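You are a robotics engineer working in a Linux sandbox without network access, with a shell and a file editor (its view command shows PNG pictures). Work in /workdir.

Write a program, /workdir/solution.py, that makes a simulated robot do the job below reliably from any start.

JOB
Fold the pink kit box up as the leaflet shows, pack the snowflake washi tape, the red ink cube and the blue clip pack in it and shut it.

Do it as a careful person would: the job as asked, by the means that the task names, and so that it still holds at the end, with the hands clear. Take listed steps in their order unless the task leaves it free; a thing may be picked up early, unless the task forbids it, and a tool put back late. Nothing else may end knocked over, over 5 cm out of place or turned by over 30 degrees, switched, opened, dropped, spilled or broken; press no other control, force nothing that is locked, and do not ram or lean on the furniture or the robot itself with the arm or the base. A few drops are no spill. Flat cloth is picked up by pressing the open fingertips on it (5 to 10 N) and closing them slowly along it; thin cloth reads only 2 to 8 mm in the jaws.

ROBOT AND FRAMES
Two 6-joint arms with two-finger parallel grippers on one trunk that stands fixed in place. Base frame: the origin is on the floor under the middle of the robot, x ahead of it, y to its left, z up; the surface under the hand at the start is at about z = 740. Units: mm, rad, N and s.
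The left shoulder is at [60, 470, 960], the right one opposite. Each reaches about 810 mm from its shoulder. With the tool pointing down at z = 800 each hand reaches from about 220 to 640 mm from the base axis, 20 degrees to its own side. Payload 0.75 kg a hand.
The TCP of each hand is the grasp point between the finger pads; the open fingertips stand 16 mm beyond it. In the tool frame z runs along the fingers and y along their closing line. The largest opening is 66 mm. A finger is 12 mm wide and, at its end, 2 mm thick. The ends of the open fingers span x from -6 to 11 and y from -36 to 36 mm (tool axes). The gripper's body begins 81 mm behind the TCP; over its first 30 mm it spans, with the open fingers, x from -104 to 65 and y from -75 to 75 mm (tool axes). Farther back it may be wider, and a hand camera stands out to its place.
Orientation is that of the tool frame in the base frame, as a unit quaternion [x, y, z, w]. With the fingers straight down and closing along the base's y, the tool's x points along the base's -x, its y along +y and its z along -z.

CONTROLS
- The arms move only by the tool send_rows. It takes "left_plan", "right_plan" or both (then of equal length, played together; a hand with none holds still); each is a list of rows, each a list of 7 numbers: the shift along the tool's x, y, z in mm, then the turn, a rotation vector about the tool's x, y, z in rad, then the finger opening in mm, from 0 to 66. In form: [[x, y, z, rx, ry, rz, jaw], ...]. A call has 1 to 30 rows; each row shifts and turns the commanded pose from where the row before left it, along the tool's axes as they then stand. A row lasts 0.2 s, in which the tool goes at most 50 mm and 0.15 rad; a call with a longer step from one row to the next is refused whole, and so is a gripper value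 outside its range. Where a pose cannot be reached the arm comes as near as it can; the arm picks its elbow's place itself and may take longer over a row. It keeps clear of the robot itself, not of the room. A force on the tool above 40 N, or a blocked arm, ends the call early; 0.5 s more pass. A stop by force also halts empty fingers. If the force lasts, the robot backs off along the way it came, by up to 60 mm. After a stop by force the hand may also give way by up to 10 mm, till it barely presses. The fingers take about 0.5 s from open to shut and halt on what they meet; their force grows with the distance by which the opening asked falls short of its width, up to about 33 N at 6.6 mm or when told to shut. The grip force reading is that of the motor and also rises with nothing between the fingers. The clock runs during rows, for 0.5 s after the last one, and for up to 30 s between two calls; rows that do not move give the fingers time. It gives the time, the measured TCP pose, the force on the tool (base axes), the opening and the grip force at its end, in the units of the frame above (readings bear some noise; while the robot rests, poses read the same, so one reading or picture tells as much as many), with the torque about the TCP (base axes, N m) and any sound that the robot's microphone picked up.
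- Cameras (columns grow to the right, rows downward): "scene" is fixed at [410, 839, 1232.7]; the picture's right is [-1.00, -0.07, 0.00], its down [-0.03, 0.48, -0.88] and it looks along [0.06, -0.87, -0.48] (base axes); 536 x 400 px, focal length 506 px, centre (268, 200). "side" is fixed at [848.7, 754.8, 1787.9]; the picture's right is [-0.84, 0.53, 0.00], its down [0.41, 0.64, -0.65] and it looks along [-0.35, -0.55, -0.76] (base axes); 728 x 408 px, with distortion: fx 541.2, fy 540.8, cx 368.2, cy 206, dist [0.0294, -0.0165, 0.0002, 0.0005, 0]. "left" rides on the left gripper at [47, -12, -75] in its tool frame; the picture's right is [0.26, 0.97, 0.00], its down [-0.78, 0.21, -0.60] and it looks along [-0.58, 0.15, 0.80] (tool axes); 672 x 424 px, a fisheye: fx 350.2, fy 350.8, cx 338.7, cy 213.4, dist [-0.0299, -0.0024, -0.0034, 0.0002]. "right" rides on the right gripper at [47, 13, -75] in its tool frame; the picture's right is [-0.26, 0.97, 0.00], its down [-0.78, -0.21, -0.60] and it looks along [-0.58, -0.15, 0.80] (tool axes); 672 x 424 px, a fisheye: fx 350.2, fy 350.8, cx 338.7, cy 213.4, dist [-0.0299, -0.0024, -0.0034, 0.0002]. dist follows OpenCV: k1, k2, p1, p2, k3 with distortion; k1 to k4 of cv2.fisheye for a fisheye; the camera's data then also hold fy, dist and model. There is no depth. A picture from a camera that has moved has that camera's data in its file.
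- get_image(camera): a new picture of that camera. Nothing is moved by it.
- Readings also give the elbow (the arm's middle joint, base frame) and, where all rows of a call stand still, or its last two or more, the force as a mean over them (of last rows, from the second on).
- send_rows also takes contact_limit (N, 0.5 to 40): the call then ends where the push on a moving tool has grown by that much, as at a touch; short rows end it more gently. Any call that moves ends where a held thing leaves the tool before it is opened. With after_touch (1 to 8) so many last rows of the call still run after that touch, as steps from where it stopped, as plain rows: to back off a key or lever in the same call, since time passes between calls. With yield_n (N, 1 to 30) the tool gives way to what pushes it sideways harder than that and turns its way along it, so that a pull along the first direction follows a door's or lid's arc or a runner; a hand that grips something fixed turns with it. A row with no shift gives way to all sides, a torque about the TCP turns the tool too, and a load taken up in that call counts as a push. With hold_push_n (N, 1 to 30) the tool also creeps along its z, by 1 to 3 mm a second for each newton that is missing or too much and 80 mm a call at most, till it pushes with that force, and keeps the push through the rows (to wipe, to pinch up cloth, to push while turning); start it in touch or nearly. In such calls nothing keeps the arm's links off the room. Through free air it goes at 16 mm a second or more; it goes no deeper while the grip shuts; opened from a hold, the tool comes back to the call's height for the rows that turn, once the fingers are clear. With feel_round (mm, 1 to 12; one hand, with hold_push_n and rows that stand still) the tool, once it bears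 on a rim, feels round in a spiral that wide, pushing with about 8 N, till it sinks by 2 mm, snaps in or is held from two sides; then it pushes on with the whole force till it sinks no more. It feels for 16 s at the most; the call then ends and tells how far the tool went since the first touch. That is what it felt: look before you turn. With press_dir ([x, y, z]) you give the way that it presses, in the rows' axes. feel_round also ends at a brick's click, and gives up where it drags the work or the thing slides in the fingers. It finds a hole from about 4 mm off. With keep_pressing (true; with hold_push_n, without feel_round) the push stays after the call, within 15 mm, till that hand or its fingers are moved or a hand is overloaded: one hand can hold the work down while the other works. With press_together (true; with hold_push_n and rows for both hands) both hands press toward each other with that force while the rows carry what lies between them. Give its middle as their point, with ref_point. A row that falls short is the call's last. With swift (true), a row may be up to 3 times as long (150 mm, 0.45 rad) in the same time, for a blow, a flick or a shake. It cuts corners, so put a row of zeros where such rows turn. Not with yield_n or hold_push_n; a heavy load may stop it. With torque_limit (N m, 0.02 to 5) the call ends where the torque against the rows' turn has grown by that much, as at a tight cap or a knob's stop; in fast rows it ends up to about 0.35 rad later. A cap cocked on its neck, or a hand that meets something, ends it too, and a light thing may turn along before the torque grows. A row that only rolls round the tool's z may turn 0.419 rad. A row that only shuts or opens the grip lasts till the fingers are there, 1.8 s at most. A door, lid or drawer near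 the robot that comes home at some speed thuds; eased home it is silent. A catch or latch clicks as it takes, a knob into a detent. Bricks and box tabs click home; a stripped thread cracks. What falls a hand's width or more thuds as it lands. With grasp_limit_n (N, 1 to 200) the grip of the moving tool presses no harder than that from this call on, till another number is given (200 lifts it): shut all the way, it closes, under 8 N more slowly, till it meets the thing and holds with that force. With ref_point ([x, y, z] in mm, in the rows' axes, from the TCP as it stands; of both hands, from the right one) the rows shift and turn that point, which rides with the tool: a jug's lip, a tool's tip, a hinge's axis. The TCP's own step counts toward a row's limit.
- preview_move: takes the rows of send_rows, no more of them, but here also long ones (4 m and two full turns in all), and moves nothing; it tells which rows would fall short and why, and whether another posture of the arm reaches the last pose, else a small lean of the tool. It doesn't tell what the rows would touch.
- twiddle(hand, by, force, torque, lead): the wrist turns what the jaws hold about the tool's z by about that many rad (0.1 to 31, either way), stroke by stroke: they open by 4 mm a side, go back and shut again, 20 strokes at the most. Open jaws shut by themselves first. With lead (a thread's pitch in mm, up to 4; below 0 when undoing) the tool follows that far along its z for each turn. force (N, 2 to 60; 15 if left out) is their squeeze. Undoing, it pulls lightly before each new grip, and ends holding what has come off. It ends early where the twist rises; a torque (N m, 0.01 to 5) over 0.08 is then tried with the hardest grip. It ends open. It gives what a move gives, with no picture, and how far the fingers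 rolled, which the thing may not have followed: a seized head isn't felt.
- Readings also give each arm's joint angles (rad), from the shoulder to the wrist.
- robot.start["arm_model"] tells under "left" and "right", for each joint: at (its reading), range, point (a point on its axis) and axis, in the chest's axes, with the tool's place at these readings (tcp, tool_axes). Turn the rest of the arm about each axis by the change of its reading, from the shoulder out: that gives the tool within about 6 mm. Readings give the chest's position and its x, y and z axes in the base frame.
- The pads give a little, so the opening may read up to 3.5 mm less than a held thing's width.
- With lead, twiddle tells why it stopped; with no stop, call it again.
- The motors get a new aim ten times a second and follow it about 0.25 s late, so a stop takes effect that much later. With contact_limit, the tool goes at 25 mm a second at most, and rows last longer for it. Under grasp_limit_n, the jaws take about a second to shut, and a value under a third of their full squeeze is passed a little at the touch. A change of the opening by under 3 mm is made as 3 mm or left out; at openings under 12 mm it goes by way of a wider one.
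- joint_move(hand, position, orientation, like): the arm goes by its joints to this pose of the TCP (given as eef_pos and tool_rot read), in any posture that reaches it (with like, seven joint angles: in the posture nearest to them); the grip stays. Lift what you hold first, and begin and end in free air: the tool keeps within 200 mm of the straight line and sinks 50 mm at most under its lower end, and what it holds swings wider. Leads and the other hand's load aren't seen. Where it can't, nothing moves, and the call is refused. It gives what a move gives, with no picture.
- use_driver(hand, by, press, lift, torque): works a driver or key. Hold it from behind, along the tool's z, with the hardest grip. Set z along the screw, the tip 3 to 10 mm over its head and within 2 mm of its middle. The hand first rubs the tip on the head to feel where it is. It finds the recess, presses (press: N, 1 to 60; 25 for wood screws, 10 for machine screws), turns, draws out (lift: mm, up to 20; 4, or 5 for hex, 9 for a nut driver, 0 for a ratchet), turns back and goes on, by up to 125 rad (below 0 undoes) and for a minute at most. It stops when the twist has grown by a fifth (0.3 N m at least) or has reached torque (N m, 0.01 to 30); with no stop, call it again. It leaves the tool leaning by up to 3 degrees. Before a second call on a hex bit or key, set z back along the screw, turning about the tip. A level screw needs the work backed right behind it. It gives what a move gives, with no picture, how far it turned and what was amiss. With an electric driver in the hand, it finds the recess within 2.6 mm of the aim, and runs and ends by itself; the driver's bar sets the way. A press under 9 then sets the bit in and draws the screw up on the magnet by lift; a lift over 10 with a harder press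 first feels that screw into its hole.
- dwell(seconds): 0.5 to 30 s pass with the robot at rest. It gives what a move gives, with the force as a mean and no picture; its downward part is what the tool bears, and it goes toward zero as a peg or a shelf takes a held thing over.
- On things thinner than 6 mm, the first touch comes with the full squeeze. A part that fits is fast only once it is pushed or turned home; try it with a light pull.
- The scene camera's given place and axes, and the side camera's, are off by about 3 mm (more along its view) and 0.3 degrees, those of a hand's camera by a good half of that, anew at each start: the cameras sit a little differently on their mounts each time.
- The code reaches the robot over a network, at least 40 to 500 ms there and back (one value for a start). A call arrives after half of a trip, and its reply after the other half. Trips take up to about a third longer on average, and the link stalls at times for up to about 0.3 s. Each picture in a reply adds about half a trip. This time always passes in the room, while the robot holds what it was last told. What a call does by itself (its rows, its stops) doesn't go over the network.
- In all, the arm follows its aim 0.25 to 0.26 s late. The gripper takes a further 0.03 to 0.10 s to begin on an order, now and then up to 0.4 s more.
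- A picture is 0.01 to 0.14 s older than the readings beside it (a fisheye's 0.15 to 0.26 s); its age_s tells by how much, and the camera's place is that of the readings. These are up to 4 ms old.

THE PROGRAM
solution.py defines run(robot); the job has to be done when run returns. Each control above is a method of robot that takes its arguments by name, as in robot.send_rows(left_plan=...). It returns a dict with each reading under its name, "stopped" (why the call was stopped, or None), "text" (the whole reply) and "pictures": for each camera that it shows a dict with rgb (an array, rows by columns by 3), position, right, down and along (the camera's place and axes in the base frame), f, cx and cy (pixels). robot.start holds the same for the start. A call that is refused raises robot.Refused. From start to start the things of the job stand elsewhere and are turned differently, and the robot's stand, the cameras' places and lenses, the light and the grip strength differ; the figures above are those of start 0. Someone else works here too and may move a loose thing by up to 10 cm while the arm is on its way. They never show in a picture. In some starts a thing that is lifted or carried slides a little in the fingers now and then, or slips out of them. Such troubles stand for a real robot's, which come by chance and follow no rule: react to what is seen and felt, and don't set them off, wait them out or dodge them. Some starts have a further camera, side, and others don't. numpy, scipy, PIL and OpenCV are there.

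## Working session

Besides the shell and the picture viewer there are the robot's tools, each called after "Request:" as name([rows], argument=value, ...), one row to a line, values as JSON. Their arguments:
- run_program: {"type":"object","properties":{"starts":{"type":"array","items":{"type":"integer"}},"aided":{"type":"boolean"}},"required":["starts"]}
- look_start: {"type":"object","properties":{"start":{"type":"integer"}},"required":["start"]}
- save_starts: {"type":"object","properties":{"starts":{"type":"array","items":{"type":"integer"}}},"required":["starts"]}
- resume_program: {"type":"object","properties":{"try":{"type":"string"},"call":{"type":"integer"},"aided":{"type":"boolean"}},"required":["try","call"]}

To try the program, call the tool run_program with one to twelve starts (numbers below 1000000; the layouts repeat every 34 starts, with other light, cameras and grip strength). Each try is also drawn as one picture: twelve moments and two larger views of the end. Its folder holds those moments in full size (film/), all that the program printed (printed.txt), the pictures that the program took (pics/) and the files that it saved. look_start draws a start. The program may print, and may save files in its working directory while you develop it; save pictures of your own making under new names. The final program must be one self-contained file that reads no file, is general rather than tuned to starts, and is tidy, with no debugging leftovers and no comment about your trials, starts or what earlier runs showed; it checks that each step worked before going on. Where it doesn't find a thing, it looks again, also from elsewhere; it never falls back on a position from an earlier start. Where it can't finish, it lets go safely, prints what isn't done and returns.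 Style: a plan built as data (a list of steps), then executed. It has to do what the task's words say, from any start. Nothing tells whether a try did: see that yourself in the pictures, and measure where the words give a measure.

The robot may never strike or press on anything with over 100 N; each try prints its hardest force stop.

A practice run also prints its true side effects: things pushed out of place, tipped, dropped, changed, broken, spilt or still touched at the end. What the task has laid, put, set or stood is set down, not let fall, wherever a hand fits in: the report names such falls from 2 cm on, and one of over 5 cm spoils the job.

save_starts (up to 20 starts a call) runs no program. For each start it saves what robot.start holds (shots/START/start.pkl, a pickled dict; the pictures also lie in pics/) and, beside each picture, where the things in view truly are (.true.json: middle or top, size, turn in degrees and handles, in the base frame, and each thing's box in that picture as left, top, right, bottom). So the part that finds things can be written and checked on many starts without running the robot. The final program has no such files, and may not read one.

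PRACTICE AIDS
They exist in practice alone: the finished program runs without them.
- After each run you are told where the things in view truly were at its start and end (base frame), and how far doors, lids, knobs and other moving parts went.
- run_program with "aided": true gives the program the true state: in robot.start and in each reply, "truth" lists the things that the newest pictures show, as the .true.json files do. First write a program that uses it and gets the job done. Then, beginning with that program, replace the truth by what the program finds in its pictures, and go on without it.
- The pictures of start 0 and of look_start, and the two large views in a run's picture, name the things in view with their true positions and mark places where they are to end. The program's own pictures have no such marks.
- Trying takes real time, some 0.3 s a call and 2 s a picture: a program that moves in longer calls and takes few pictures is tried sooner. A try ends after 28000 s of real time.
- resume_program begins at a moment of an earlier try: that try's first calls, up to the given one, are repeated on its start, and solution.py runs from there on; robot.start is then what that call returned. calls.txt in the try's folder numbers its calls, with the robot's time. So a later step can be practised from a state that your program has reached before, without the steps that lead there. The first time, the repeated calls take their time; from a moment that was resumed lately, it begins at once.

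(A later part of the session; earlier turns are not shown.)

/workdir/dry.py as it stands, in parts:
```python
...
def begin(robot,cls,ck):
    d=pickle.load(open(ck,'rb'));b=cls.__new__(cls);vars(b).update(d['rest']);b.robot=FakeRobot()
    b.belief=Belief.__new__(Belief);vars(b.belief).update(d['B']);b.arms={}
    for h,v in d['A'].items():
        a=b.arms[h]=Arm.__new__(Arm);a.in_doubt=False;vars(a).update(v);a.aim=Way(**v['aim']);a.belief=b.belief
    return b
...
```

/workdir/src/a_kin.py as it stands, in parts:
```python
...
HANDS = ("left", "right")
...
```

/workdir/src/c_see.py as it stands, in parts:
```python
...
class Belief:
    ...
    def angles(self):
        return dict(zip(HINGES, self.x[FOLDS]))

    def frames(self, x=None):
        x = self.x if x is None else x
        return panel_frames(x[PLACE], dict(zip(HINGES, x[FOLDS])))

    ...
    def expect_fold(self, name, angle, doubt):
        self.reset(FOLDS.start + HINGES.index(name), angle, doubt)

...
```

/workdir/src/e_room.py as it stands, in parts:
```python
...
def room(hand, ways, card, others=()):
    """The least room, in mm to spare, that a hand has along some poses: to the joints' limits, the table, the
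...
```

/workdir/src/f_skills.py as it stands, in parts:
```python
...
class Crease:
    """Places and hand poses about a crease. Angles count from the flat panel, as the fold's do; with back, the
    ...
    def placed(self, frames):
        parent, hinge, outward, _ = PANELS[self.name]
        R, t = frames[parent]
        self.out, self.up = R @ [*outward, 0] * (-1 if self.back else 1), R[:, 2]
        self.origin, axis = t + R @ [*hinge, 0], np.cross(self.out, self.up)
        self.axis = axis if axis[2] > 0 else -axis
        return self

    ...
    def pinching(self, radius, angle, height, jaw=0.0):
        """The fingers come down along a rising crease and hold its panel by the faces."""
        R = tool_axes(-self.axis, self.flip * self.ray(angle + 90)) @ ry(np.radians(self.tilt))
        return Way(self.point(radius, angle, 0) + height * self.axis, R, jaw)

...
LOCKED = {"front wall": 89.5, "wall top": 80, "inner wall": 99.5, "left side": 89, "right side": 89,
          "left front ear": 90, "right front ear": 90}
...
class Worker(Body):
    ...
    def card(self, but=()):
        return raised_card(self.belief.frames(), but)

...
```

```bash
cd /workdir && cat src/f_skills.py
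```

```text
# ---------------------------------------------------------------- Ways about a crease

@dataclass
class Crease:
    """Places and hand poses about a crease. Angles count from the flat panel, as the fold's do; with back, the
    panel stays put and the rest of the box turns about it."""
    name: str
    back: bool = False
    flip: int = 1
    pitch: float = 76.0
    gap: float = 40.0
    tilt: float = 0.0

    def placed(self, frames):
        parent, hinge, outward, _ = PANELS[self.name]
        R, t = frames[parent]
        self.out, self.up = R @ [*outward, 0] * (-1 if self.back else 1), R[:, 2]
        self.origin, axis = t + R @ [*hinge, 0], np.cross(self.out, self.up)
        self.axis = axis if axis[2] > 0 else -axis
        return self

    def ray(self, angle):
        return self.out * cos(angle) + self.up * sin(angle)

    def point(self, radius, angle, outside=CARD / 2):
        return self.origin + radius * self.ray(angle) + outside * self.ray(angle - 90)

    def finger(self, point, push=np.zeros(3), pitch=None, gap=None):
        """The open hand astride the crease, with its outer fingertip at a point and its fingers at a pitch."""
        pitch, gap = self.pitch if pitch is None else pitch, self.gap if gap is None else gap
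        lever = gap / 2 * self.ray(pitch - 90)
        R = tool_axes(-self.ray(pitch), self.flip * self.ray(pitch - 90)) @ ry(np.radians(self.tilt))
        return Way(point - lever + 5 * abs(sin(self.tilt)) * self.ray(pitch), R, gap, push, lever)

    def beside(self, length):
        return self.finger(self.point(length + 8, 0), -2 * UP)

    def against(self, length, force):
        return [self.finger(self.point(length, 0), -2 * UP - share * force * self.out) for share in (0.2, 1)]

    def lifting(self, length, force, last):
        """The fingertip pushes on the edge of a flat panel and takes it up by friction."""
        arcs = np.cumsum(np.minimum(np.arange(1, 99), 5.0))
        angles = np.degrees(arcs / length)
        return [self.finger(self.point(length, a), 120 / length * self.ray(a + 90) - force * self.ray(a))
                for a in angles[angles < last]]

    def sweeping(self, length, force, first, last):
        """The finger carries the edge of a raised panel up on its pad, then pushes the panel over with its tip."""
        ways, start = [], min(13.0, length * sin(first))
        low, high = np.degrees(np.arcsin(np.array([start, 33]) / length))
        angles = np.r_[np.arange(low, high, np.degrees(1.8 / length)), np.arange(high, last - 1, np.degrees(3.5 / length + 0.03)), last]
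        for a in angles[angles > first - 2]:
            point = self.point(length, a) - np.interp(a, (25, 55), (start, 13)) * self.ray(max(a, self.pitch))
            push = np.interp(a, (0, 90), (50, 150)) / length * self.ray(a + 90) - np.interp(a, (35, 60), (force, 0)) * self.ray(a)
            ways.append(self.finger(point, push))
        return ways

    def pinching(self, radius, angle, height, jaw=0.0):
        """The fingers come down along a rising crease and hold its panel by the faces."""
        R = tool_axes(-self.axis, self.flip * self.ray(angle + 90)) @ ry(np.radians(self.tilt))
        return Way(self.point(radius, angle, 0) + height * self.axis, R, jaw)

    def squeezing(self, gap):
        """One finger slides in behind the lid, and the other pushes a wing over and presses it toward the lid."""
        return [self.pinching(x, 0, 14, jaw).moved((jaw / 2 - behind) * self.up)
                for x, jaw, behind in ((42, 40, 11), (-8, 38, 9), (-31, 31, 3), (-31, gap, 2))]

    def inner_wall(self, wall, top, over, radius, outside=0.0):
        """A point of the inner wall, for folds of the front wall, of its top, and of top and inner wall together."""
        return (self.point(47.1, wall, 0) + 6.7 * self.ray(wall + top) + radius * self.ray(wall + over)
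                + outside * self.ray(wall + over - 90))

    def creasing(self, wall, over, jaw=0.0):
        """The fingers hold the inner wall and the wall top by their faces."""
        return replace(self.finger(self.inner_wall(wall, over, over, -4.7), pitch=wall + over, gap=0), jaw=jaw)

    def rolling(self, wall, over):
        """The inner fingertip takes the inner wall up and over the front wall, which the outer fingertip backs."""
        folds = [*np.linspace((wall - 8, over - 8), (90, 90), 18), *np.linspace((90, 93), (90, 153), 21)]
        ways = []
        for wall, over in folds:
            point = self.inner_wall(wall, min(over, 90), over, np.interp(over, (115, 150), (35, 39)), CARD / 2)
            pitch = np.interp(over, (90, 115, 153), (50, 62, 94))
            gap = 56 if over <= 90 else (CARD / 2 - (point - self.origin) @ self.out) / sin(pitch)
            push = -np.interp(over, (55, 90, 125, 150), (0, 9, 9, 3)) * self.up
            ways.append(self.finger(point + gap * self.ray(pitch - 90), push, pitch, gap))
        return [replace(way, lever=np.zeros(3)) for way in ways]

    def clicking(self, pitch, jaw=0.0):
        """The fingers squeeze the front wall and the inner wall together low down."""
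        return replace(self.finger(self.point(9.5, 90, -3.4), -2 * self.up, pitch, 0), jaw=jaw)


LOCKED = {"front wall": 89.5, "wall top": 80, "inner wall": 99.5, "left side": 89, "right side": 89,
          "left front ear": 90, "right front ear": 90}

# Where to press on a flat panel to tow the blank, and how little the blank then swings round (a radius of gyration).
TOW_SPOTS = {"base": (0, 0, 600), "inner wall": (0, -142, 280), "lid": (0, 175, 400),
             "left front ear": (-100, -90, 135), "right front ear": (100, -90, 135),
             "left lid wing": (-92, 188, 150), "right lid wing": (92, 188, 150)}


def towed(place, spot, shifts):
    """The blank's places along the way when it is towed at a spot by each of some shifts."""
    point, arm = complex(*spot[:2]), complex(spot[0], spot[1] - 40)
    start, yaw = complex(*place[:2]) + point * np.exp(1j * place[2]), np.full(len(shifts), place[2])
    places = []
    for share in np.linspace(0.1, 1, 10):
        yaw = yaw + (np.conj(arm * np.exp(1j * yaw)) * shifts / 10).imag / (abs(arm) ** 2 + spot[2] ** 2)
        centre = start + share * shifts - point * np.exp(1j * yaw)
        places.append(np.c_[centre.real, centre.imag, yaw])
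    return np.array(places)


# ---------------------------------------------------------------- Skills

class Worker(Body):
    """What the hands can do with the box."""

    def at(self, x, y, z):
        return np.array([*self.belief.place[:2], TABLE]) + self.along(x, y, z)

    def along(self, x, y, z):
        return rz(self.belief.place[2]) @ [x, y, z]

    def card(self, but=()):
        return raised_card(self.belief.frames(), but)

    def swept(self, *folds):
        """Points of raised card in each of some states of folding."""
        return np.concatenate([raised_card(panel_frames(self.belief.place, {**self.belief.angles, **fold})) for fold in folds])

    def go(self, hand, way):
        """Takes a hand through free air, by a detour if the straight way has no room."""
        arm, card, others = self.arms[hand], self.card(), [self.arms[OTHER[hand]].aim]
        start, parked = arm.aim, replace(PARKED[hand], jaw=way.jaw)
        lifted = lambda w, z: w.moved(UP * max(0.0, TABLE + z - w.p[2]))
        routes = [[way]] + [[lifted(start, z), lifted(way, z), way] for z in (90, 160, 240)]
        routes += [[lifted(start, z), parked, lifted(way, z), way] for z in (90, 160, 240)]
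        best = (-np.inf, [])
        for route in routes:
            steps = [step for a, b in zip([start] + route, route) for step in swing(hand, a, b, b is way)]
            inner = [step for step in steps if min(np.linalg.norm(step.p - w.p) for w in (start, way)) > 15] or steps
            low = min(step.p[2] for step in steps) - min(start.p[2], way.p[2], TABLE + 45) + 5
            best = max(best, (min(room(hand, inner, card, others), low, 3), steps), key=lambda pair: pair[0])
            if best[0] >= 3:
                break
        if best[0] < 0: print('   go: tight', best[0])
        self.play({hand: best[1]}, free=True)

    def touch_down(self, hand, way):
        steps = self.arms[hand].landing(way)
        self.go(hand, steps[0].moved(25 * UP))
        self.move(hand, steps[0], speed=60, free=True)
        self.move(hand, *steps[1:], speed=20)

    def rise(self, hand, height=60):
        way = self.arms[hand].aim
        self.move(hand, way.moved(0), way.moved(8 * UP), way.moved(height * UP - 3 * UP), way.moved(height * UP), free=True)

    def together(self, hand, *ways, speed=120, **options):
        """Moves a hand while the other, which holds the card down, bears against most of its push."""
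        steps, hold = self.arms[hand].line(ways, speed), self.arms[OTHER[hand]].aim
        bearing = [replace(hold, push=hold.push * UP - 0.65 * step.push * [1, 1, 0]) for step in steps]
        self.play({hand: steps, OTHER[hand]: bearing}, **options)

    def best_hold(self, hand, spots, force, card, others):
        """The place and attitude in which a hand can hold the card down with most room, and that room."""
        ways = [(touching(spot, R, -force * UP), lean) for spot in spots for lean, R in attitudes((0, 15, 30, 42))]
        return max(((room(hand, [way], card, others) - lean / 20, way) for way, lean in ways), key=lambda pair: pair[0])

    def view_from(self, hand, target, attitude):
        return Way(target + attitude @ [70.0, 0, -140], attitude)

    def calibrate(self, hand, target):
        """Looks at the box in three attitudes that differ, which shows the offsets of the arm's joints."""
        toward = np.degrees(np.arctan2(*(SHOULDER[hand] - target)[1::-1]))
        for side, lean, roll in ((0, 10, 0), (70, 25, 70), (-70, 25, -70)):
            ways = [self.view_from(hand, target, leaning(toward + side * k, lean + more, toward + 180 + roll * j))
                    for more in (0, 15) for k in (1, 0.5) for j in (1, 0.5)]
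            ways = [way for way in ways if room(hand, [way], self.card(), [self.arms[OTHER[hand]].aim]) > 3]
            if ways:
                self.go(hand, ways[0])
                self.look(hand)

    def plan_drag(self, hand, start, end, force):
        """The room that a hand has to slide something, and its poses on the way."""
        card = self.card()
        paths = [(lean, [touching(p, R, -force * UP) for p in np.linspace(start, end, 4)])
                 for lean, R in attitudes((0, 15, 30, 42))]
        return max(((room(hand, path, card) - lean / 4, path) for lean, path in paths), key=lambda pair: pair[0])

    def drag(self, hand, path):
        """Presses shut fingertips on something flat and slides it along the table."""
        first, way = path[0], unit(path[-1].p - path[0].p)
        pull, last = first.push + 0.5 * np.linalg.norm(first.push) * way, replace(path[-1], p=path[-1].p + 6 * way)
        self.go(OTHER[hand], PARKED[OTHER[hand]])
        self.touch_down(hand, first)
        self.move(hand, replace(first, push=pull), replace(last, push=pull), last, speed=60)
        self.rise(hand)

    def survey(self, hand, target, guesses=({},)):
        """Looks at a part of the box with a hand's camera, from the roomiest side."""
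        card, others, now = self.card(), [self.arms[OTHER[hand]].aim], self.arms[hand].aim
        ways = [(self.view_from(hand, target, R), lean) for lean, R in attitudes((0, 20, 40), 45)]
        score = lambda way, lean: min(room(hand, [way], card, others), 12) - lean / 10 - np.linalg.norm(rotvec(now.R.T @ way.R))
        self.go(hand, max(ways, key=lambda pair: score(*pair))[0])
        return self.look(hand, guesses)

    def plan_tow(self, goal):
        """The hand and the path that bring the box nearest to a goal, and where it will then be."""
        place, frames, plans = self.belief.place, self.belief.frames(), []
        points = cv2.convexHull(card_points(frames)[:, :2].astype(np.float32))[:, 0]
        outline = (points[:, 0] + 1j * points[:, 1] - complex(*place[:2])) * np.exp(-1j * place[2])
        far = max(FAR_EDGE, points[:, 0].max() + 8)
        grid = np.linspace(-1, 1, 41) * abs(np.linspace(-1, 1, 41)) * 260
        shifts = (grid[:, None] + 1j * grid).ravel()
        for name, spot in TOW_SPOTS.items():
            start = frames[name][0] @ [*spot[:2], CARD / 2] + frames[name][1]
            if frames[name][0][2, 2] < cos(6) or start[2] > TABLE + 9 or start[0] < TABLE_EDGE:
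                continue
            places = towed(place, spot, shifts)
            swept = (places[..., 0] + 1j * places[..., 1])[1::4, :, None] + np.exp(1j * places[1::4, :, 2:]) * outline
            miss = np.hypot(np.linalg.norm(places[-1, :, :2] - goal[:2], axis=1), 500 * wrap(places[-1, :, 2] - goal[2]))
            beyond = np.max([swept.real - far, STAND_EDGE + 4 - swept.real, BOARD_LINE + 8 - swept.imag], 0).max((0, 2))
            ends = start + np.c_[shifts.real, shifts.imag, 0 * miss]
            for hand in HANDS:
                reach = np.maximum(*(np.linalg.norm((p - SHOULDER[hand])[..., :2], axis=-1) for p in (start, ends)))
                cost = miss + 20 * np.maximum(beyond, 0) + 20 * np.maximum(reach - 660, 0) + reach / 50
                cost += 20 * np.maximum(TABLE_EDGE + 10 - ends[:, 0], 0)
                i = cost.argmin()
                plans.append((cost[i], hand, start, ends[i], places[-1, i]))
        for _, hand, start, end, place in sorted(plans, key=lambda plan: plan[0]):
            spare, path = self.plan_drag(hand, start, end, 12)
            if spare > -6:
                return hand, path, place
        raise Trouble("there is no room to slide the box")

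    def bring_box(self, x, y, yaw):
        """Slides the box to a place."""
        goal = np.array([x, y, np.radians(yaw)])
        for _ in range(12):
            miss = self.belief.place - goal
            if np.hypot(*miss[:2]) < 14 and abs(wrap(miss[2])) < np.radians(5):
                return
            hand, path, place = self.plan_tow(goal)
            self.drag(hand, path)
            self.belief.expect_place(place, 8 + np.linalg.norm(path[-1].p - path[0].p) / 10)
            self.look(self.fixed_cameras[0])
            self.survey(hand, 0.5 * path[-1].p + 0.5 * self.at(0, 0, 0))
        raise Trouble("the box would not slide to its place")

    def plan_pair(self, crease, ways, spots, card, swept=np.zeros((0, 3)), tilts=(-38, -22, 0, 22, 38)):
        """The room, the hand and its attitude for work at a crease, and how the other hand holds the card down."""
        frames, plans = self.belief.frames(), []
        creases = [replace(crease, flip=flip, tilt=tilt).placed(frames) for flip in (1, -1) for tilt in tilts]
        options = [(room(hand, ways(c), card) - abs(c.tilt) / 8, hand, c) for hand in HANDS for c in creases]
        for spare, hand, c in sorted(options, key=lambda option: -option[0])[:4]:
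            if spare > -10:
                rest, hold = self.best_hold(OTHER[hand], [self.at(x, y, CARD) for x, y in spots], 20, np.vstack([card, swept]), ways(c))
                plans.append((min(spare, rest), hand, c, hold))
        spare, hand, crease, hold = max(plans, key=lambda plan: plan[0], default=(-99, None, None, None))
        print('   plan', round(spare), hand, crease, hold and hold.R[:, 2])
        if spare < -8:
            raise Trouble("there is no room for both hands")
        return hand, crease, hold

    def take_up(self, hand, ready, hold):
        """Brings the hands to work: one waits and looks while the other holds the card down."""
        self.go(OTHER[hand], PARKED[OTHER[hand]])
        self.go(hand, ready)
        self.touch_down(OTHER[hand], hold)
        self.look(hand)

    def let_up(self, hand):
        way = self.arms[hand].aim
        self.move(hand, way.moved(0), way.moved(12 * UP), speed=20)
        self.move(hand, way.moved(-70 * way.R[:, 2]), free=True)

    def lift_edge(self, crease, length, force, last, spots):
        """Takes up a flat edge by friction and lays it down again, which starts a fold."""
        frames = self.belief.frames()
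        points = card_points(frames) - crease.placed(frames).origin
        swept = points[points @ crease.out > 20] @ turn(np.cross(crease.out, UP) * np.radians(last)).T + crease.origin
        ways = lambda c: [c.beside(length), c.beside(length).moved(90 * UP)] + c.lifting(length, 0, last)[::-7]
        hand, crease, hold = self.plan_pair(crease, ways, spots, self.card(), swept)
        self.take_up(hand, crease.beside(length).moved(90 * UP), hold)
        arm = self.arms[hand]
        self.touch_down(hand, crease.placed(self.belief.frames()).beside(length))
        self.together(hand, *crease.against(length, force), speed=20)
        crease.origin += crease.out * np.clip((arm.pose[0] - arm.aim.p) @ crease.out, -6, 6)
        lift = crease.lifting(length, force, last)
        self.together(hand, *lift)
        self.together(hand, *lift[:len(lift) // 3:-2])
        self.together(hand, arm.aim.moved(10 * crease.out), arm.aim.moved(10 * crease.out + 40 * UP))
        self.let_up(OTHER[hand])
        self.go(hand, crease.beside(length).moved(90 * UP))
        self.belief.expect_place(self.belief.place, 4)
        self.belief.expect_fold(crease.name, 15, 10)
        self.look(hand, [{crease.name: a} for a in (3, 20)])

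    def start_side(self, side):
        """Starts a side's fold: it is held flat while the rest of the blank is tilted up by its far edge."""
        opposite = self.belief.angles[f"{OTHER[side]} side"]
        length, force = 153 + 47.3 * cos(min(opposite, 16)), 7 if opposite < 4 else 3.5
        self.lift_edge(Crease(f"{side} side", back=True), length, force, 40, [(-96.5 * MIRROR[OTHER[side]], 0)])

    def fold_up(self, name, length, last, spots):
        """Sweeps a panel that stands off the table over to an angle and holds it there till the crease has set."""
        ways = lambda c: [c.beside(length), c.beside(length).moved(90 * UP)] + c.sweeping(length, 0, 40, last)[::-5]
        hand, crease, hold = self.plan_pair(Crease(name), ways, spots, self.card([name]),
                                            self.swept({name: last}, {name: 0.8 * last}))
        self.take_up(hand, crease.beside(length).moved((length + 43) * UP), hold)
        angle = self.belief.angles[name]
        crease.placed(self.belief.frames())
        if angle < 30:
            sweep = crease.sweeping(length, 7 * 47 / length, angle, last)
            self.touch_down(hand, crease.beside(length))
            self.together(hand, *crease.against(length * cos(min(angle, 16)), 7 * 47 / length), speed=20)
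        else:
            sweep = crease.sweeping(length, 0, angle - 10, last)
            self.move(hand, sweep[0].moved(8 * crease.out + 40 * UP), sweep[0].moved(8 * crease.out))
        self.together(hand, *sweep)
        self.wait(6)
        self.together(hand, *[way.moved(0) for way in crease.sweeping(length, 0, last / 2, last)[::-3]])
        way = self.arms[hand].aim
        self.together(hand, way.moved(8 * crease.out), way.moved(8 * crease.out + 50 * UP),
                      crease.beside(length).moved((length + 43) * UP))
        self.belief.expect_fold(name, 0.6 * last, 15)
        self.look(hand, [{name: a} for a in (5, 25, 50, 80, 105)])
        self.let_up(OTHER[hand])

    def turn_round(self, name, radius, height, last, spots, tilts, upright=None):
        """Pinches a panel along its crease and turns it, while the other hand holds the box down."""
        first, true = self.belief.angles[name], lambda c: replace(c).placed(self.belief.frames())
        held = lambda c: replace(c).placed(panel_frames(self.belief.place, {**self.belief.angles, **(upright or {})}))
        turning = lambda c, first, last, n: [held(c).pinching(radius, a, height) for a in np.linspace(first, last, n)]
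        off = lambda way, distance, jaw: way.moved(-distance * way.R[:, 2], jaw=jaw)
        astride = lambda c: true(c).pinching(radius, first, height, 32)
        ways = lambda c: [off(astride(c), 75, WIDE)] + turning(c, first, last, 7)
        hand, crease, hold = self.plan_pair(Crease(name), ways, spots, self.card([name, *(upright or ())]), self.card(), tilts)
        self.take_up(hand, ways(crease)[0], hold)
        turns = turning(crease, first, last, 20)
        self.move(hand, off(astride(crease), 30, 32), astride(crease), speed=60, free=True)
        self.move(hand, turns[0].moved(0, jaw=12), turns[0], turns[0], turns[0])
        self.move(hand, *turns)
        self.wait(5)
        self.move(hand, *turning(crease, last, 0.6 * last, 9))
        way = self.arms[hand].aim
        self.move(hand, off(way, 0, 26), off(way, 0, 26), off(way, 40, 26), off(way, 75, WIDE), free=True)
        self.let_up(OTHER[hand])
        self.belief.expect_fold(name, 0.59 * last, 1.5)

    def fold_ear(self, name):
        side, end = PANELS[name][0], np.sign(PANELS[name][1][1])
        self.turn_round(name, 42, 2, 146, [(0, -end * y) for y in (45, 90, 135)], (-12, 0, 12), {side: 90})
        self.belief.expect_fold(side, self.belief.angles[side], 3)

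    def start_wing(self, name):
        self.turn_round(name, 27, 24, 112, [(0, -15), (0, 5)], (-25, -12, 12, 25))
        self.belief.expect_fold("back wall", self.belief.angles["back wall"], 3)

    def squeeze_wing(self, name, last):
        """Presses a wing far over toward the lid, so that it comes to rest square to it."""
        gap = 40 * sin(last) + 2
        off = lambda way: way.moved(-100 * way.R[:, 2], jaw=WIDE)
        ways = lambda c: [off(c.squeezing(gap)[0])] + c.squeezing(gap)
        hand, crease, hold = self.plan_pair(Crease(name), ways, [(0, -15), (0, 5)], self.card(["lid"]), self.card(), (-12, 0, 12))
        self.take_up(hand, ways(crease)[0], hold)
        path = crease.placed(self.belief.frames()).squeezing(gap)
        self.move(hand, path[0], free=True)
        self.move(hand, *path[1:], speed=40)
        self.wait(5)
        self.move(hand, path[2].moved(0, jaw=44), path[0].moved(0, jaw=50), speed=40)
        self.move(hand, off(path[0]), free=True)
        self.let_up(OTHER[hand])
        self.belief.expect_fold(name, 0.6 * last, 6)
        self.belief.expect_fold("back wall", self.belief.angles["back wall"], 3)
        self.look(hand)

    def fold_flap(self, last):
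        """Pinches the flap and bends it while the lid is drawn back."""
        def pinch(c, wall, fold, jaw=0.0):
            c = replace(c).placed(panel_frames(self.belief.place, {**self.belief.angles, "back wall": wall}))
            return replace(c.finger(c.point(17, fold, 0), pitch=fold, gap=0), jaw=jaw)
        off = lambda way, jaw: way.moved(-70 * way.R[:, 2], jaw=jaw)
        start = lambda: (self.belief.angles["back wall"], self.belief.angles["lid flap"])
        low = 32 - self.belief.angles["lid"]
        bending = lambda c: [pinch(c, *folds) for folds in np.linspace(start(), (low, last), 8)]
        ways = lambda c: [off(bending(c)[0], WIDE)] + bending(c)
        hand, crease, hold = self.plan_pair(Crease("lid flap"), ways, [(0, -15), (0, 5)], self.card(["lid flap", "lid"]), self.card())
        self.take_up(hand, ways(crease)[0], hold)
        self.move(hand, pinch(crease, *start(), 36), speed=80, free=True)
        self.move(hand, *bending(crease)[:1] * 3)
        self.move(hand, *bending(crease), speed=60)
        self.wait(5)
        self.move(hand, pinch(crease, low + 12, 0.6 * last), speed=60)
        self.move(hand, *[pinch(crease, low + 12, 0.6 * last, 36)] * 2, off(pinch(crease, low + 12, 0.6 * last), WIDE), free=True)
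        self.let_up(OTHER[hand])
        self.belief.expect_fold("back wall", low + 12, 6)
        self.belief.expect_fold("lid flap", 0.6 * last, 6)
        self.survey(hand, self.at(0, 150, 80))

    def crease_wall_top(self):
        """Pinches the inner wall and bends it on the front wall, which gives way outward meanwhile."""
        wall = self.belief.angles["front wall"]
        ways = lambda c: [c.creasing(*folds) for folds in np.linspace((wall, 0), (12, 98), 8)]
        near = lambda c: c.creasing(wall, 0, WIDE).moved(80 * c.ray(wall))
        hand, crease, hold = self.plan_pair(Crease("front wall"), lambda c: [near(c)] + ways(c), [(0, 92), (0, 135)], self.card(["front wall"]))
        self.take_up(hand, near(crease), hold)
        wall = self.belief.angles["front wall"]
        self.move(hand, crease.placed(self.belief.frames()).creasing(wall, 0, 36), speed=80, free=True)
        self.move(hand, *[crease.creasing(wall, 0)] * 3)
        self.move(hand, *ways(crease), speed=50)
        self.wait(5)
        self.move(hand, crease.creasing(25, 80), crease.creasing(32, 55), speed=50)
        self.move(hand, *[crease.creasing(32, 55, 36)] * 2, crease.creasing(32, 55, WIDE).moved(80 * UP))
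        for name, angle in (("front wall", 35), ("wall top", 48), ("inner wall", 4)):
            self.belief.expect_fold(name, angle, 8)
        self.let_up(OTHER[hand])
        self.survey(hand, self.at(0, -80, 30))

    def roll_over(self):
        """Rolls the inner wall over the front wall and the ears, and pinches it till its tabs click."""
        angles = self.belief.angles
        ways = lambda c: c.rolling(angles["front wall"], angles["wall top"] + angles["inner wall"])
        hand, crease, hold = self.plan_pair(Crease("front wall"), lambda c: ways(c)[::-4], [(0, 92)],
                                            self.card(["front wall", "left front ear", "right front ear"]))
        self.take_up(hand, ways(crease)[0].moved(20 * crease.out + 40 * UP), hold)
        roll = ways(crease.placed(self.belief.frames()))
        self.move(hand, roll[0].moved(10 * crease.out), roll[0].moved(0), free=True)
        self.move(hand, *roll[:18])
        for i in range(18, 39, 7):
            self.move(hand, *roll[i:i + 7])
        for _ in range(3):
            self.move(hand, *[crease.clicking(pitch) for pitch in (91, 88, 85, 82, 80)])
            self.move(hand, *[crease.clicking(pitch) for pitch in (84, 88, 92, 94, 90)])
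            if self.arms[hand].opening < 11:
                break
        self.move(hand, *[crease.clicking(90, 30)] * 2, crease.clicking(90, 30).moved(80 * UP), free=True)
        self.let_up(OTHER[hand])
        for name, angle in LOCKED.items():
            self.belief.expect_fold(name, angle, 0.5)
        self.survey(hand, self.at(0, -40, 30))
```

```bash
cd /workdir && cat harness.py dry.py x3.py x4.py t17.py build.sh
```

```text
# ================= dev harness
import pickle,os
np.set_printoptions(precision=1,suppress=True,linewidth=200)
def _short(n): return 'flap' if n=='lid flap' else 'lid' if n=='lid' else ''.join(w[0] for w in n.split())
LAST={}
class Spy:
    def __init__(s,robot,n=0): s.r=robot;s.start=robot.start;s.Refused=robot.Refused;s.n=n;s.T={};s.t=0;s.note(robot.start)
    def note(s,r):
        s.t=r.get('t',s.t);s.last=r
        for t in r.get('truth',[]): s.T[t['name'].replace('pink kit box ','')]=t
    def __getattr__(s,name):
        f=getattr(s.r,name)
        def g(**k):
            s.n+=1;r=f(**k);s.note(r)
            extra=[l for l in r['text'].split('\n') if not l.startswith(('left_','right_','t:','chest','truth'))and l.strip()]
            if name!='get_image' and (r['stopped'] or any(w in ' '.join(extra) for w in('short','ound','click','commanded','heard'))): print('   !',s.n,' | '.join(e for e in extra if 'joints allow' not in e)[:230])
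            return r
        return g
def show(body,tag,hand=None):
    s=body.robot;b=s.T.get('pink kit box');B=body.belief;o=f"{s.n} {tag}"
    if b: o+=f" {b['centre'][0]:.0f},{b['centre'][1]:.0f},{b['yaw']:.0f} "+(f"z{b['centre'][2]-741:.0f} t{b['tilt']} " if b['centre'][2]>742.5 else '')+' '.join(f"{_short(n)}={t['now']:.0f}" for n,t in s.T.items() if 'now' in t and abs(t['now']-LAST.get(n,0))>0.9)
    LAST.update({n:t['now'] for n,t in s.T.items() if 'now' in t and abs(t['now']-LAST.get(n,0))>0.9})
    if hand:
        a=body.arms[hand];R=rz(B.place[2]);f=lambda v:','.join(f'{x:.0f}' for x in v);o+=f" |@{f(R.T@(a.pose[0]-[*B.place[:2],740]))} e {f(R.T@(a.pose[0]-a.aim.p))} F {f(R.T@a.force)} o{a.opening}"
    print(o)
def overlay(v,frames,span=4):
    im=v.rgb.copy();i,p,_,_=visible_edges(frames,v.eye)
    for u in v.project(p):
        if abs(u).max()<2000: cv2.circle(im,tuple((u*8).astype(int)),7,(0,0,255),-1,cv2.LINE_AA,3)
    i,p,m,g,n=v.card_edges(frames,span)
    for u,mm in zip(v.project(p),m): cv2.circle(im,tuple((u*8).astype(int)),8,(0,200,0) if abs(mm)<1.5 else (255,120,0),-1,cv2.LINE_AA,3)
    return im
_update=Belief.update;SPY=[None]
def _upd(B,view,guesses=({},)):
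    pre=(B.x.copy(),B.P.copy());ok=_update(B,view,guesses);s=SPY[0];n=s.n
    pickle.dump(dict(camera=view.camera,pic=view.data,x=pre[0],P=pre[1],mounts=B.mounts,guesses=guesses,T=dict(s.T)),open(f'look_{n:03d}.pkl','wb'))
    cv2.imwrite(f'ov_{n:03d}_{view.camera}.jpg',overlay(view,B.frames())[...,::-1])
    bad=' '.join(f"{_short(k)}={a:.0f}"+(f"/{s.T[k]['now']:.0f}" if k in s.T else '') for k,a in B.angles.items() if (abs(a-s.T[k]['now'])>3.5 if k in s.T else abs(a)>3))
    print(f"   look {n} {view.camera} {'ok' if ok else 'FAIL'} {B.quality} {B.place*[1,1,57.3]} {bad}");return ok
Belief.update=_upd
def save(body,tag,extra=None):
    A={h:{k:(vars(v) if k=='aim' else v) for k,v in vars(a).items() if k!='belief'} for h,a in body.arms.items()}
    rest={k:v for k,v in vars(body).items() if k not in('robot','belief','arms')}
    pickle.dump(dict(B=vars(body.belief),A=A,rest=rest,n=body.robot.n,T=body.robot.T,extra=extra),open(f'ck_{tag}.pkl','wb'));print(f'== {tag} call {body.robot.n} t {body.robot.t:.0f}')
def begin(robot,cls,ck=None):
    if not ck:
        SPY[0]=Spy(robot);return cls(SPY[0])
    d=pickle.load(open(ck,'rb'));b=cls.__new__(cls);vars(b).update(d['rest']);SPY[0]=b.robot=Spy(robot,d['n']);b.robot.T={**d['T'],**b.robot.T}
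    b.belief=Belief.__new__(Belief);vars(b.belief).update(d['B']);b.arms={}
    for h,v in d['A'].items():
        a=b.arms[h]=Arm.__new__(Arm);a.in_doubt=False;vars(a).update(v);a.aim=Way(**v['aim']);a.belief=b.belief
    return b

_take=Body.take;JL=[]
def _tk(b,reply):
    _take(b,reply)
    for h,a in b.arms.items(): JL.append((b.robot.n,h,a.q_command.copy(),a.q.copy(),a.sense.copy(),a.force.copy(),reply[h+'_wrist_torque'],a.aim.push.copy(),a.lag.copy()))
    pickle.dump(JL,open('joints.pkl','wb'))
Body.take=_tk
def rot(b,h):
    a=b.arms[h];print('      grip',b.robot.last[h+'_finger_force'],'rot',rz(b.belief.place[2]).T@np.degrees(rotvec(a.pose[1]@a.aim.R.T)))

import sys as _sys
_play=Body.play;AUTO=[True];QUIET={'touch_down','drag'}
def _pl(b,steps,free=False,**o):
    f=_sys._getframe(1)
    while f.f_code.co_name in('move','play','_pl','together','rise'): f=f.f_back
    try: _play(b,steps,free,**o)
    finally:
        if AUTO[0] and not free and f.f_code.co_name=='inch':
            a=b.arms[list(steps)[0]];T=b.robot.T;n=max((n for n in T if 'now' in T[n]),key=lambda n:abs(T[n]['now']-LAST.get(n,0)));print(f"{T[n]['now']:.0f}/{a.pose[0][2]-740:.0f}",end=' ')
        elif AUTO[0] and not free and f.f_code.co_name not in QUIET: show(b,f"{f.f_code.co_name[:9]}:{f.f_lineno} {list(steps)[0][0]}",list(steps)[0])
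Body.play=_pl
"dry run of run() in an x-file: perfect arms, no pictures"
from off import *
class FakeRobot:
    n=0;T={};t=0
def begin(robot,cls,ck):
    d=pickle.load(open(ck,'rb'));b=cls.__new__(cls);vars(b).update(d['rest']);b.robot=FakeRobot()
    b.belief=Belief.__new__(Belief);vars(b.belief).update(d['B']);b.arms={}
    for h,v in d['A'].items():
        a=b.arms[h]=Arm.__new__(Arm);a.in_doubt=False;vars(a).update(v);a.aim=Way(**v['aim']);a.belief=b.belief
    return b
def _play(b,steps,free=False,**o):
    for h,ways in steps.items():
        a=b.arms[h];s=strain(h,ways)
        if s>0.03: print('   STRAIN',h,round(s,2),sys._getframe(2).f_code.co_name,sys._getframe(2).f_lineno)
        for w in ways: a.rows_to(w)
        a.q=a.q_aim.copy();a.opening=max(a.aim.jaw,2.0)
Body.play=_play;Body.picture=None;Body.wait=lambda b,s:None;Body.look=lambda b,c,g=None:True
QUIET=set();AUTO=[0]
def save(*a):pass
def show(*a):pass
if __name__=='__main__':
    exec(open(sys.argv[1]).read());t=time.time();run(None);print('dry ok',round(time.time()-t,1))
FORCES=[10,15,6,10,15,6]
def truth_board(b):
    g=b.robot.T['goods board'];c=np.array([*g['centre'][:2],748.]);R=rz(np.radians(g['yaw']))
    p=min([c+R@[s*45,0,0] for s in(1,-1)],key=lambda p:p[1]);top=c[1]+60*abs(R[1,0])+120*abs(R[1,1])
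    b.drag('right',p,p+[0,-200-top,0],15)
def run(robot):
    b=begin(robot,Worker);B=b.belief;AUTO[0]=False
    B.expect_place(search_box([View(c,robot.start['pictures'][c]) for c in b.fixed_cameras],B.angles,np.array([400,180.]))[1],8)
    for h in('right','left'): b.jump(h,PARKED[h])
    b.calibrate('right',b.at(0,-50,0));truth_board(b);b.go('right',PARKED['right'])
    b.calibrate('left',b.at(0,0,0))
    b.bring_box(435,60,0);save(b,'s1')
    for h in HANDS: print(b.arms[h].lag.T*1000)
    AUTO[0]=True
    b.fold_up('left side',47.3,140,8,0,(90,110,125));save(b,'a')
def run(robot):
    b=begin(robot,Worker,'/workdir/runs/040_start29/ck_roll.pkl');B=b.belief;T=b.robot.T;QUIET.update(['let_up'])
    for n,a in LOCKED.items(): B.expect_fold(n,a,0.5)
    b.lift_edge(Crease('back wall'),209.5,4,28,[(0,0),(0,-20)]);save(b,'bl')
    b.fold_up('back wall',209.5,102,[(0,0),(0,-20)]);save(b,'bw')
    for n in('left lid wing','right lid wing'):
        b.start_wing(n);b.squeeze_wing(n,150);save(b,n[0]+'w')
    b.fold_flap(106);save(b,'flap')
from dry import *
b=begin(None,Worker,'/workdir/runs/036_start29/ck_fw.pkl');B=b.belief;B.expect_fold('left front ear',86,2)
def swept(Ts):
    return np.concatenate([raised_card(panel_frames(B.place,{**B.angles,'front wall':90,'wall top':min(T,90),'inner wall':max(T-90,0)})) for T in Ts])
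card=b.card(["front wall", "left front ear", "right front ear"])
ways = lambda c: c.raising(49 - 12)[:1] + c.rolling()[::6]
hand,c,hold=b.plan_pair(Crease("front wall"), ways, (85, 95),card)
print('holder to inner wall',[round(hand_distance(hold,swept([T]))) for T in(0,20,30,45,60,90)])
for flip in(1,-1):
  for tilt in(-22,0,10,22):
    c=Crease('front wall',flip=flip,tilt=tilt).placed(B.frames());W=ways(c)
    o=[]
    for reach in(85,100,115):
        r,h=b.best_hold('left',[c.point(reach,180)],20,swept((0,30,60,90)),W);o.append(f"{r:.0f} {h.R[:,2]}")
    print(flip,tilt,[round(room('right',[w],card)) for w in W],*o)
#!/bin/bash
cd /workdir; python - "$@" <<'P'
import sys,glob
parts=[open(f).read().rstrip()+'\n' for f in sorted(glob.glob('src/*.py'))]
s='\n\n'.join(parts)+''.join('\n'+open(f).read() for f in sys.argv[1:])
open('solution.py','w').write(s);compile(s,'solution.py','exec');print(len(s.split('\n')),'lines')
P
```

```bash
cd /workdir && cat off.py sheet.py; ls runs | tail -5; ls runs/040_start29 runs/040_start29/film; cat runs/040_start29/printed.txt | tail -40; ls v pics
```

```text
"offline helpers"
import glob,pickle,json,sys,time
for f in sorted(glob.glob('/workdir/src/*.py')): exec(compile(open(f).read(),f,'exec'))
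from PIL import Image
np.set_printoptions(precision=2,suppress=True,linewidth=200)
FLAT={n:0. for n in HINGES}
def draw(v,frames,span=4):
    im=v.rgb.copy();i,p,_,_=visible_edges(frames,v.eye)
    for u in v.project(p):
        if abs(u).max()<2000: cv2.circle(im,tuple((u*8).astype(int)),7,(0,0,255),-1,cv2.LINE_AA,3)
    i,p,m,g,n=v.card_edges(frames,span)
    for u,mm in zip(v.project(p),m): cv2.circle(im,tuple((u*8).astype(int)),8,(0,200,0) if abs(mm)<1.5 else (255,120,0),-1,cv2.LINE_AA,3)
    return im
def sheet(ims,n=2,f='v/a.png',scale=1):
    h=max(i.shape[0] for i in ims);w=max(i.shape[1] for i in ims)
    ims=[np.pad(i,((0,h-i.shape[0]),(0,w-i.shape[1]),(0,0))) for i in ims];ims+=[ims[0]*0]*(-len(ims)%n)
    im=np.vstack([np.hstack(ims[i:i+n]) for i in range(0,len(ims),n)])
    Image.fromarray(cv2.resize(im,None,fx=scale,fy=scale,interpolation=cv2.INTER_AREA)).save(f)
def shot(s): return pickle.load(open(f'/workdir/shots/{s}/start.pkl','rb'))
def mounts_of(st):
    M={}
    for h in HANDS:
        v=View(h,st['pictures'][h]);R=Rotation.from_quat(st[h+'_tool_rot']).as_matrix();p=np.array(st[h+'_eef_pos'])+R@TIPS
        M[h]=(R.T@(v.eye-p),R.T@v.axes)
    return M
import sys,glob,numpy as np
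from PIL import Image,ImageDraw
d=sorted(glob.glob('runs/*'))[-1] if len(sys.argv)<2 or sys.argv[1]=='-' else glob.glob(f'runs/{sys.argv[1]}*')[0]
fs=[f for f in sorted(glob.glob(d+'/pics/*.png')) if '/000' not in f]
if len(sys.argv)>2: fs=[f for f in fs if any(k in f.split('/')[-1] for k in sys.argv[2].split(','))]
w,h=(560,353);n=3
W=Image.new('RGB',(w*n,h*((len(fs)+n-1)//n)))
for j,f in enumerate(fs):
    im=Image.open(f).convert('RGB');im.thumbnail((w,h));ImageDraw.Draw(im).text((3,3),f.split('/')[-1],fill=(255,255,0));W.paste(im,((j%n)*w,(j//n)*h))
W.save('v/a.png');print(d,len(fs))
036_start29
037_start29
038_start29
039_start29
040_start29
runs/040_start29:
calls.txt
ck_roll.pkl
film
film.png
joints.pkl
look_384.pkl
look_398.pkl
ov_384_right.jpg
ov_398_right.jpg
pics
printed.txt
solution.py

runs/040_start29/film:
00_910s.png
01_910s.png
02_910s.png
03_959s.png
04_959s.png
05_959s.png
06_959s.png
07_959s.png
08_959s.png
09_998s.png
10_998s.png
11_998s.png
   plan 28 right Crease(name='front wall', back=False, along=0.0, flip=-1, pitch=76.0, gap=40.0, tilt=0) [-0.2 -0.4 -0.9]
   look 384 right ok (55, 71) [359.2  14.   -0.9] wt=47/51 iw=6/2
386 roll_over:1127 r 361,11,-1 fw=91 lfe=107 wt=86 iw=10 ls=90 rfe=113 rs=91 lbe=86 rbe=86 rlw=1 |@0,-49,29 e 0,-3,-4 F -2,-2,8 o56.4
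   ! 387 stopped in row 7 (right hand): the held thing left the tool; the commanded pose is now the measured one
   ! 388 stopped in row 1 (right hand): the held thing left the tool; the commanded pose is now the measured one
389 roll_over:1129 l 361,12,0 fw=86 lfe=89 wt=80 iw=41 ls=88 rfe=89 rs=88 |@1,95,6 e 1,-1,1 F 3,-4,13 o0.0
389 roll_over:1129 l 361,12,0  |@1,95,6 e 1,-1,1 F 3,-4,13 o0.0
389 roll_over:1129 r 361,12,0  |@1,-47,22 e 1,0,-3 F 0,1,3 o48.2
390 roll_over:1129 r 361,12,0 fw=87 wt=87 iw=50 |@-1,-50,17 e -1,0,-4 F -2,-2,3 o38.9
391 roll_over:1129 r 361,12,0 fw=89 wt=97 iw=58 ls=90 rs=90 |@-0,-55,14 e -0,-0,-1 F -4,-4,2 o26.6
392 roll_over:1131 r 362,13,0 z3 t2 fw=90 wt=69 iw=111 ls=88 bw=-8 rs=88 lid=6 |@1,-60,15 e 1,3,4 F 2,5,1 o9.6
   ! 393 heard: click, click
393 roll_over:1132 r 361,13,0 wt=80 iw=101 bw=-0 lid=0 |@0,-62,14 e 0,2,3 F 1,5,1 o8.4
   re-anchor [ 4.1  4.9 -0.4 -1.   3.4 10.8]
   re-anchor [-0.7 16.   3.3 -7.9 -5.   0.3]
   look 398 right ok (196, 232) [359.3  13.9  -0.8] wt=90/79 iw=90/100
== roll call 398 t 997
pics:

v:
a.png
looks6.pkl
scene0.png
side0.png
sides0.png
sides1.png
```

View /workdir/runs/040_start29/film.png

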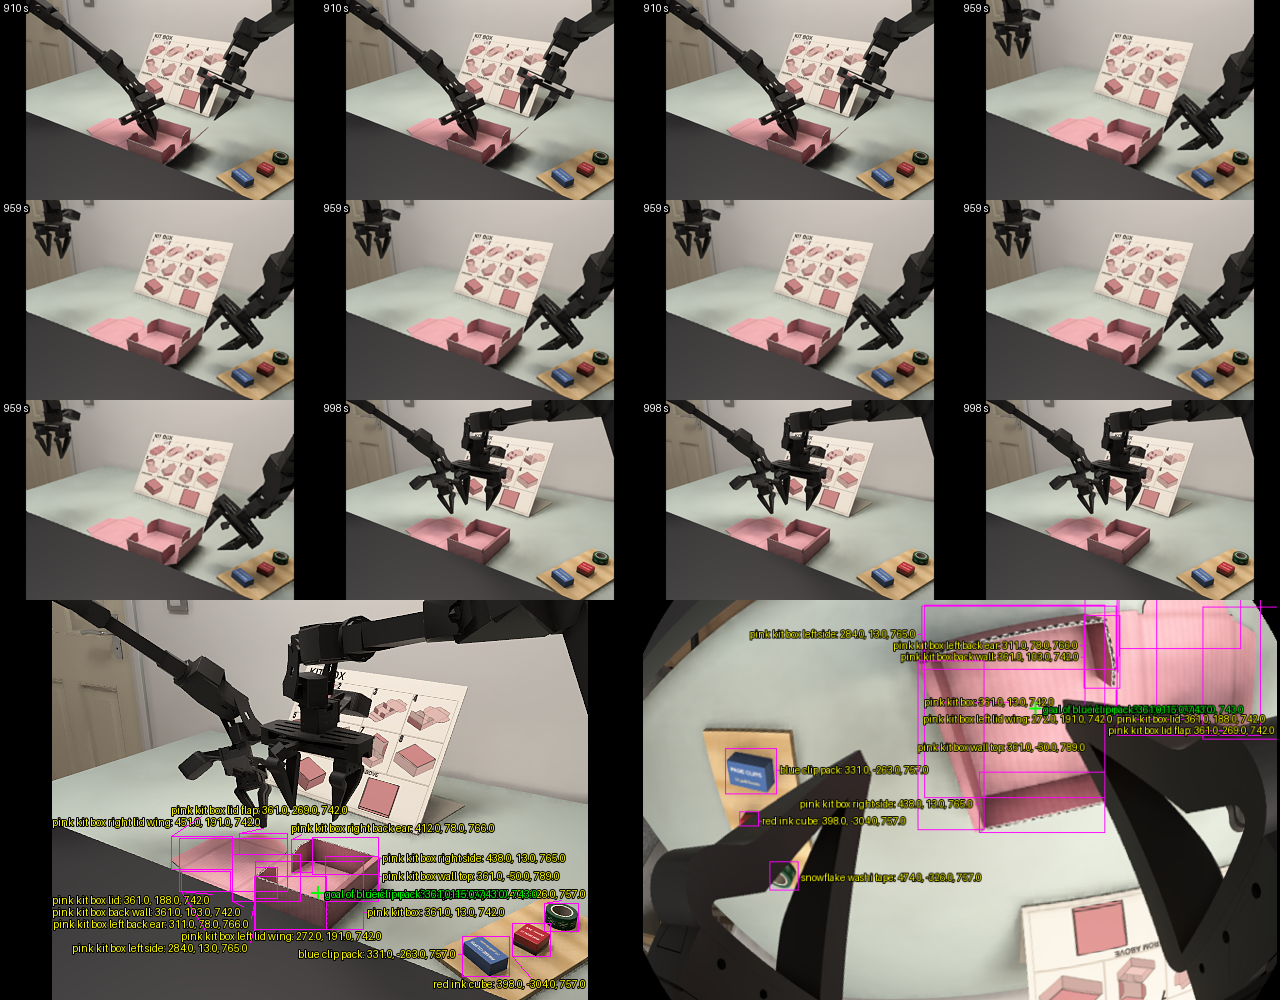

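```bash
cd /workdir && cat > t18.py <<'E'
from dry import *
b=begin(None,Worker,'/workdir/runs/040_start29/ck_roll.pkl');B=b.belief
for n,a in LOCKED.items(): B.expect_fold(n,a,0.5)
B.expect_fold('back wall',60,2);B.expect_fold('lid',2,2)
print(B.place,{k:round(v) for k,v in B.angles.items()})
for name in('left lid wing','right lid wing'):
  for hand in HANDS:
    for flip in(1,-1):
      for tilt in(-38,-25,-12,0,12,25,38):
        c=Crease(name,flip=flip,tilt=tilt).placed(B.frames())
        W=[c.pinching(27,a,24) for a in np.linspace(0,112,7)]
        if hand=='left':print(name,hand,flip,tilt,[round(room(hand,[w],np.zeros((0,3)))) for w in W],[round(room(hand,[w],b.card([name]))) for w in W])
E
python t18.py; cat runs/040_start29/calls.txt | tail -3
```

```text
[359.31  13.89  -0.01] {'right side': 89, 'left side': 89, 'right front ear': 90, 'left front ear': 90, 'right back ear': 87, 'left back ear': 87, 'front wall': 90, 'wall top': 80, 'inner wall': 100, 'back wall': 60, 'lid': 2, 'right lid wing': 0, 'left lid wing': 0, 'lid flap': 0}
left lid wing left 1 -38 [-101, 10, 20, 27, 30, 30, 30] [-101, -34, -33, -32, -33, -31, -28]
left lid wing left 1 -25 [1, 18, 30, 30, 30, 30, 30] [-30, -22, -30, -31, -33, -32, -32]
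left lid wing left 1 -12 [7, 30, 30, 30, 30, 30, 28] [-22, -23, -16, -15, -24, -32, -32]
left lid wing left 1 0 [19, 30, 30, 30, 30, 30, 30] [0, 0, 0, 0, 0, -3, -16]
left lid wing left 1 12 [7, 17, 30, 30, 30, 30, 30] [7, 17, 21, 19, 17, 14, 3]
left lid wing left 1 25 [1, 20, 30, 30, 30, 30, 30] [1, 20, 30, 30, 30, 30, 20]
left lid wing left 1 38 [10, 30, 30, 30, 30, 30, 30] [10, 30, 30, 30, 30, 30, 27]
left lid wing left -1 -38 [11, 30, 30, 30, 30, 30, 27] [11, 30, 30, 30, 30, 30, 27]
left lid wing left -1 -25 [0, 20, 30, 30, 30, 30, 30] [0, 20, 30, 30, 30, 29, 8]
left lid wing left -1 -12 [8, 18, 30, 30, 30, 30, 30] [8, 14, 14, 15, 11, 4, -10]
left lid wing left -1 0 [30, 30, 30, 30, 30, 30, 30] [-5, -4, -4, -8, -13, -20, -29]
left lid wing left -1 12 [30, 30, 30, 30, 30, 30, 27] [-23, -17, -25, -31, -33, -32, -32]
left lid wing left -1 25 [30, 30, 30, 30, 30, 30, 30] [-50, -22, -33, -31, -33, -32, -32]
left lid wing left -1 38 [30, 30, 30, 30, 30, 30, 21] [-50, -39, -33, -32, -31, -28, -28]
right lid wing left 1 -38 [-41, -41, -106, 19, 30, 30, 30] [-41, -41, -106, 19, 30, 30, 27]
right lid wing left 1 -25 [3, -110, 12, 30, 30, 30, 30] [3, -110, 12, 30, 30, 28, 11]
right lid wing left 1 -12 [8, -104, 20, 30, 30, 30, 30] [8, -104, 14, 15, 11, 3, -11]
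right lid wing left 1 0 [8, 2, 30, 30, 30, 30, 30] [-5, -4, -4, -8, -13, -20, -29]
right lid wing left 1 12 [12, 13, 30, 30, 30, 30, 30] [-23, -17, -25, -31, -33, -32, -32]
right lid wing left 1 25 [5, 5, 20, 30, 30, 30, 30] [-50, -23, -29, -31, -33, -32, -32]
right lid wing left 1 38 [-106, 5, 28, 30, 30, 30, 30] [-106, -39, -33, -32, -33, -29, -29]
right lid wing left -1 -38 [-107, 3, 26, 30, 30, 30, 30] [-107, -34, -32, -32, -33, -32, -32]
right lid wing left -1 -25 [7, 7, 21, 30, 30, 30, 30] [-29, -22, -29, -31, -33, -32, -32]
right lid wing left -1 -12 [30, 30, 30, 30, 30, 30, 30] [-22, -23, -16, -15, -24, -32, -32]
right lid wing left -1 0 [30, 30, 30, 30, 30, 30, 30] [0, 0, 0, 0, 0, -3, -16]
right lid wing left -1 12 [1, 3, 22, 30, 30, 30, 30] [1, 3, 21, 19, 17, 14, 3]
right lid wing left -1 25 [-25, -21, 2, 30, 30, 30, 30] [-25, -21, 2, 30, 30, 30, 19]
right lid wing left -1 38 [-47, -116, -116, 3, 30, 30, 30] [-47, -116, -116, 3, 30, 30, 30]
396 995.5 s send_rows
397 997.3 s send_rows
398 997.6 s get_image
```

```bash
cd /workdir && python - <<'E'
from PIL import Image
im=Image.open('runs/040_start29/film/11_998s.png');print(im.size)
import glob
print(glob.glob('runs/00[3-9]*/pics/*.png')[:40])
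E
```

```text
(640, 400)
['runs/008_start0/pics/025_left.png', 'runs/008_start0/pics/000_scene.png', 'runs/008_start0/pics/000_left.png', 'runs/008_start0/pics/026_scene.png', 'runs/008_start0/pics/000_right.png', 'runs/008_start0/pics/017_scene.png', 'runs/008_start0/pics/016_left.png', 'runs/008_start0/pics/000_side.png', 'runs/003_start0/pics/002_left.png', 'runs/003_start0/pics/000_scene.png', 'runs/003_start0/pics/000_left.png', 'runs/003_start0/pics/015_left.png', 'runs/003_start0/pics/004_left.png', 'runs/003_start0/pics/012_left.png', 'runs/003_start0/pics/000_right.png', 'runs/003_start0/pics/007_left.png', 'runs/003_start0/pics/009_left.png', 'runs/003_start0/pics/000_side.png', 'runs/006_start0/pics/000_scene.png', 'runs/006_start0/pics/000_left.png', 'runs/006_start0/pics/021_scene.png', 'runs/006_start0/pics/013_left.png', 'runs/006_start0/pics/000_right.png', 'runs/006_start0/pics/017_scene.png', 'runs/006_start0/pics/008_scene.png', 'runs/006_start0/pics/009_left.png', 'runs/006_start0/pics/012_scene.png', 'runs/006_start0/pics/004_scene.png', 'runs/006_start0/pics/000_side.png', 'runs/009_start0/pics/000_scene.png', 'runs/009_start0/pics/000_left.png', 'runs/009_start0/pics/112_scene.png', 'runs/009_start0/pics/101_left.png', 'runs/009_start0/pics/000_right.png', 'runs/009_start0/pics/111_left.png', 'runs/009_start0/pics/000_side.png', 'runs/007_start0/pics/020_scene.png', 'runs/007_start0/pics/000_scene.png', 'runs/007_start0/pics/006_scene.png', 'runs/007_start0/pics/028_left.png']
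```

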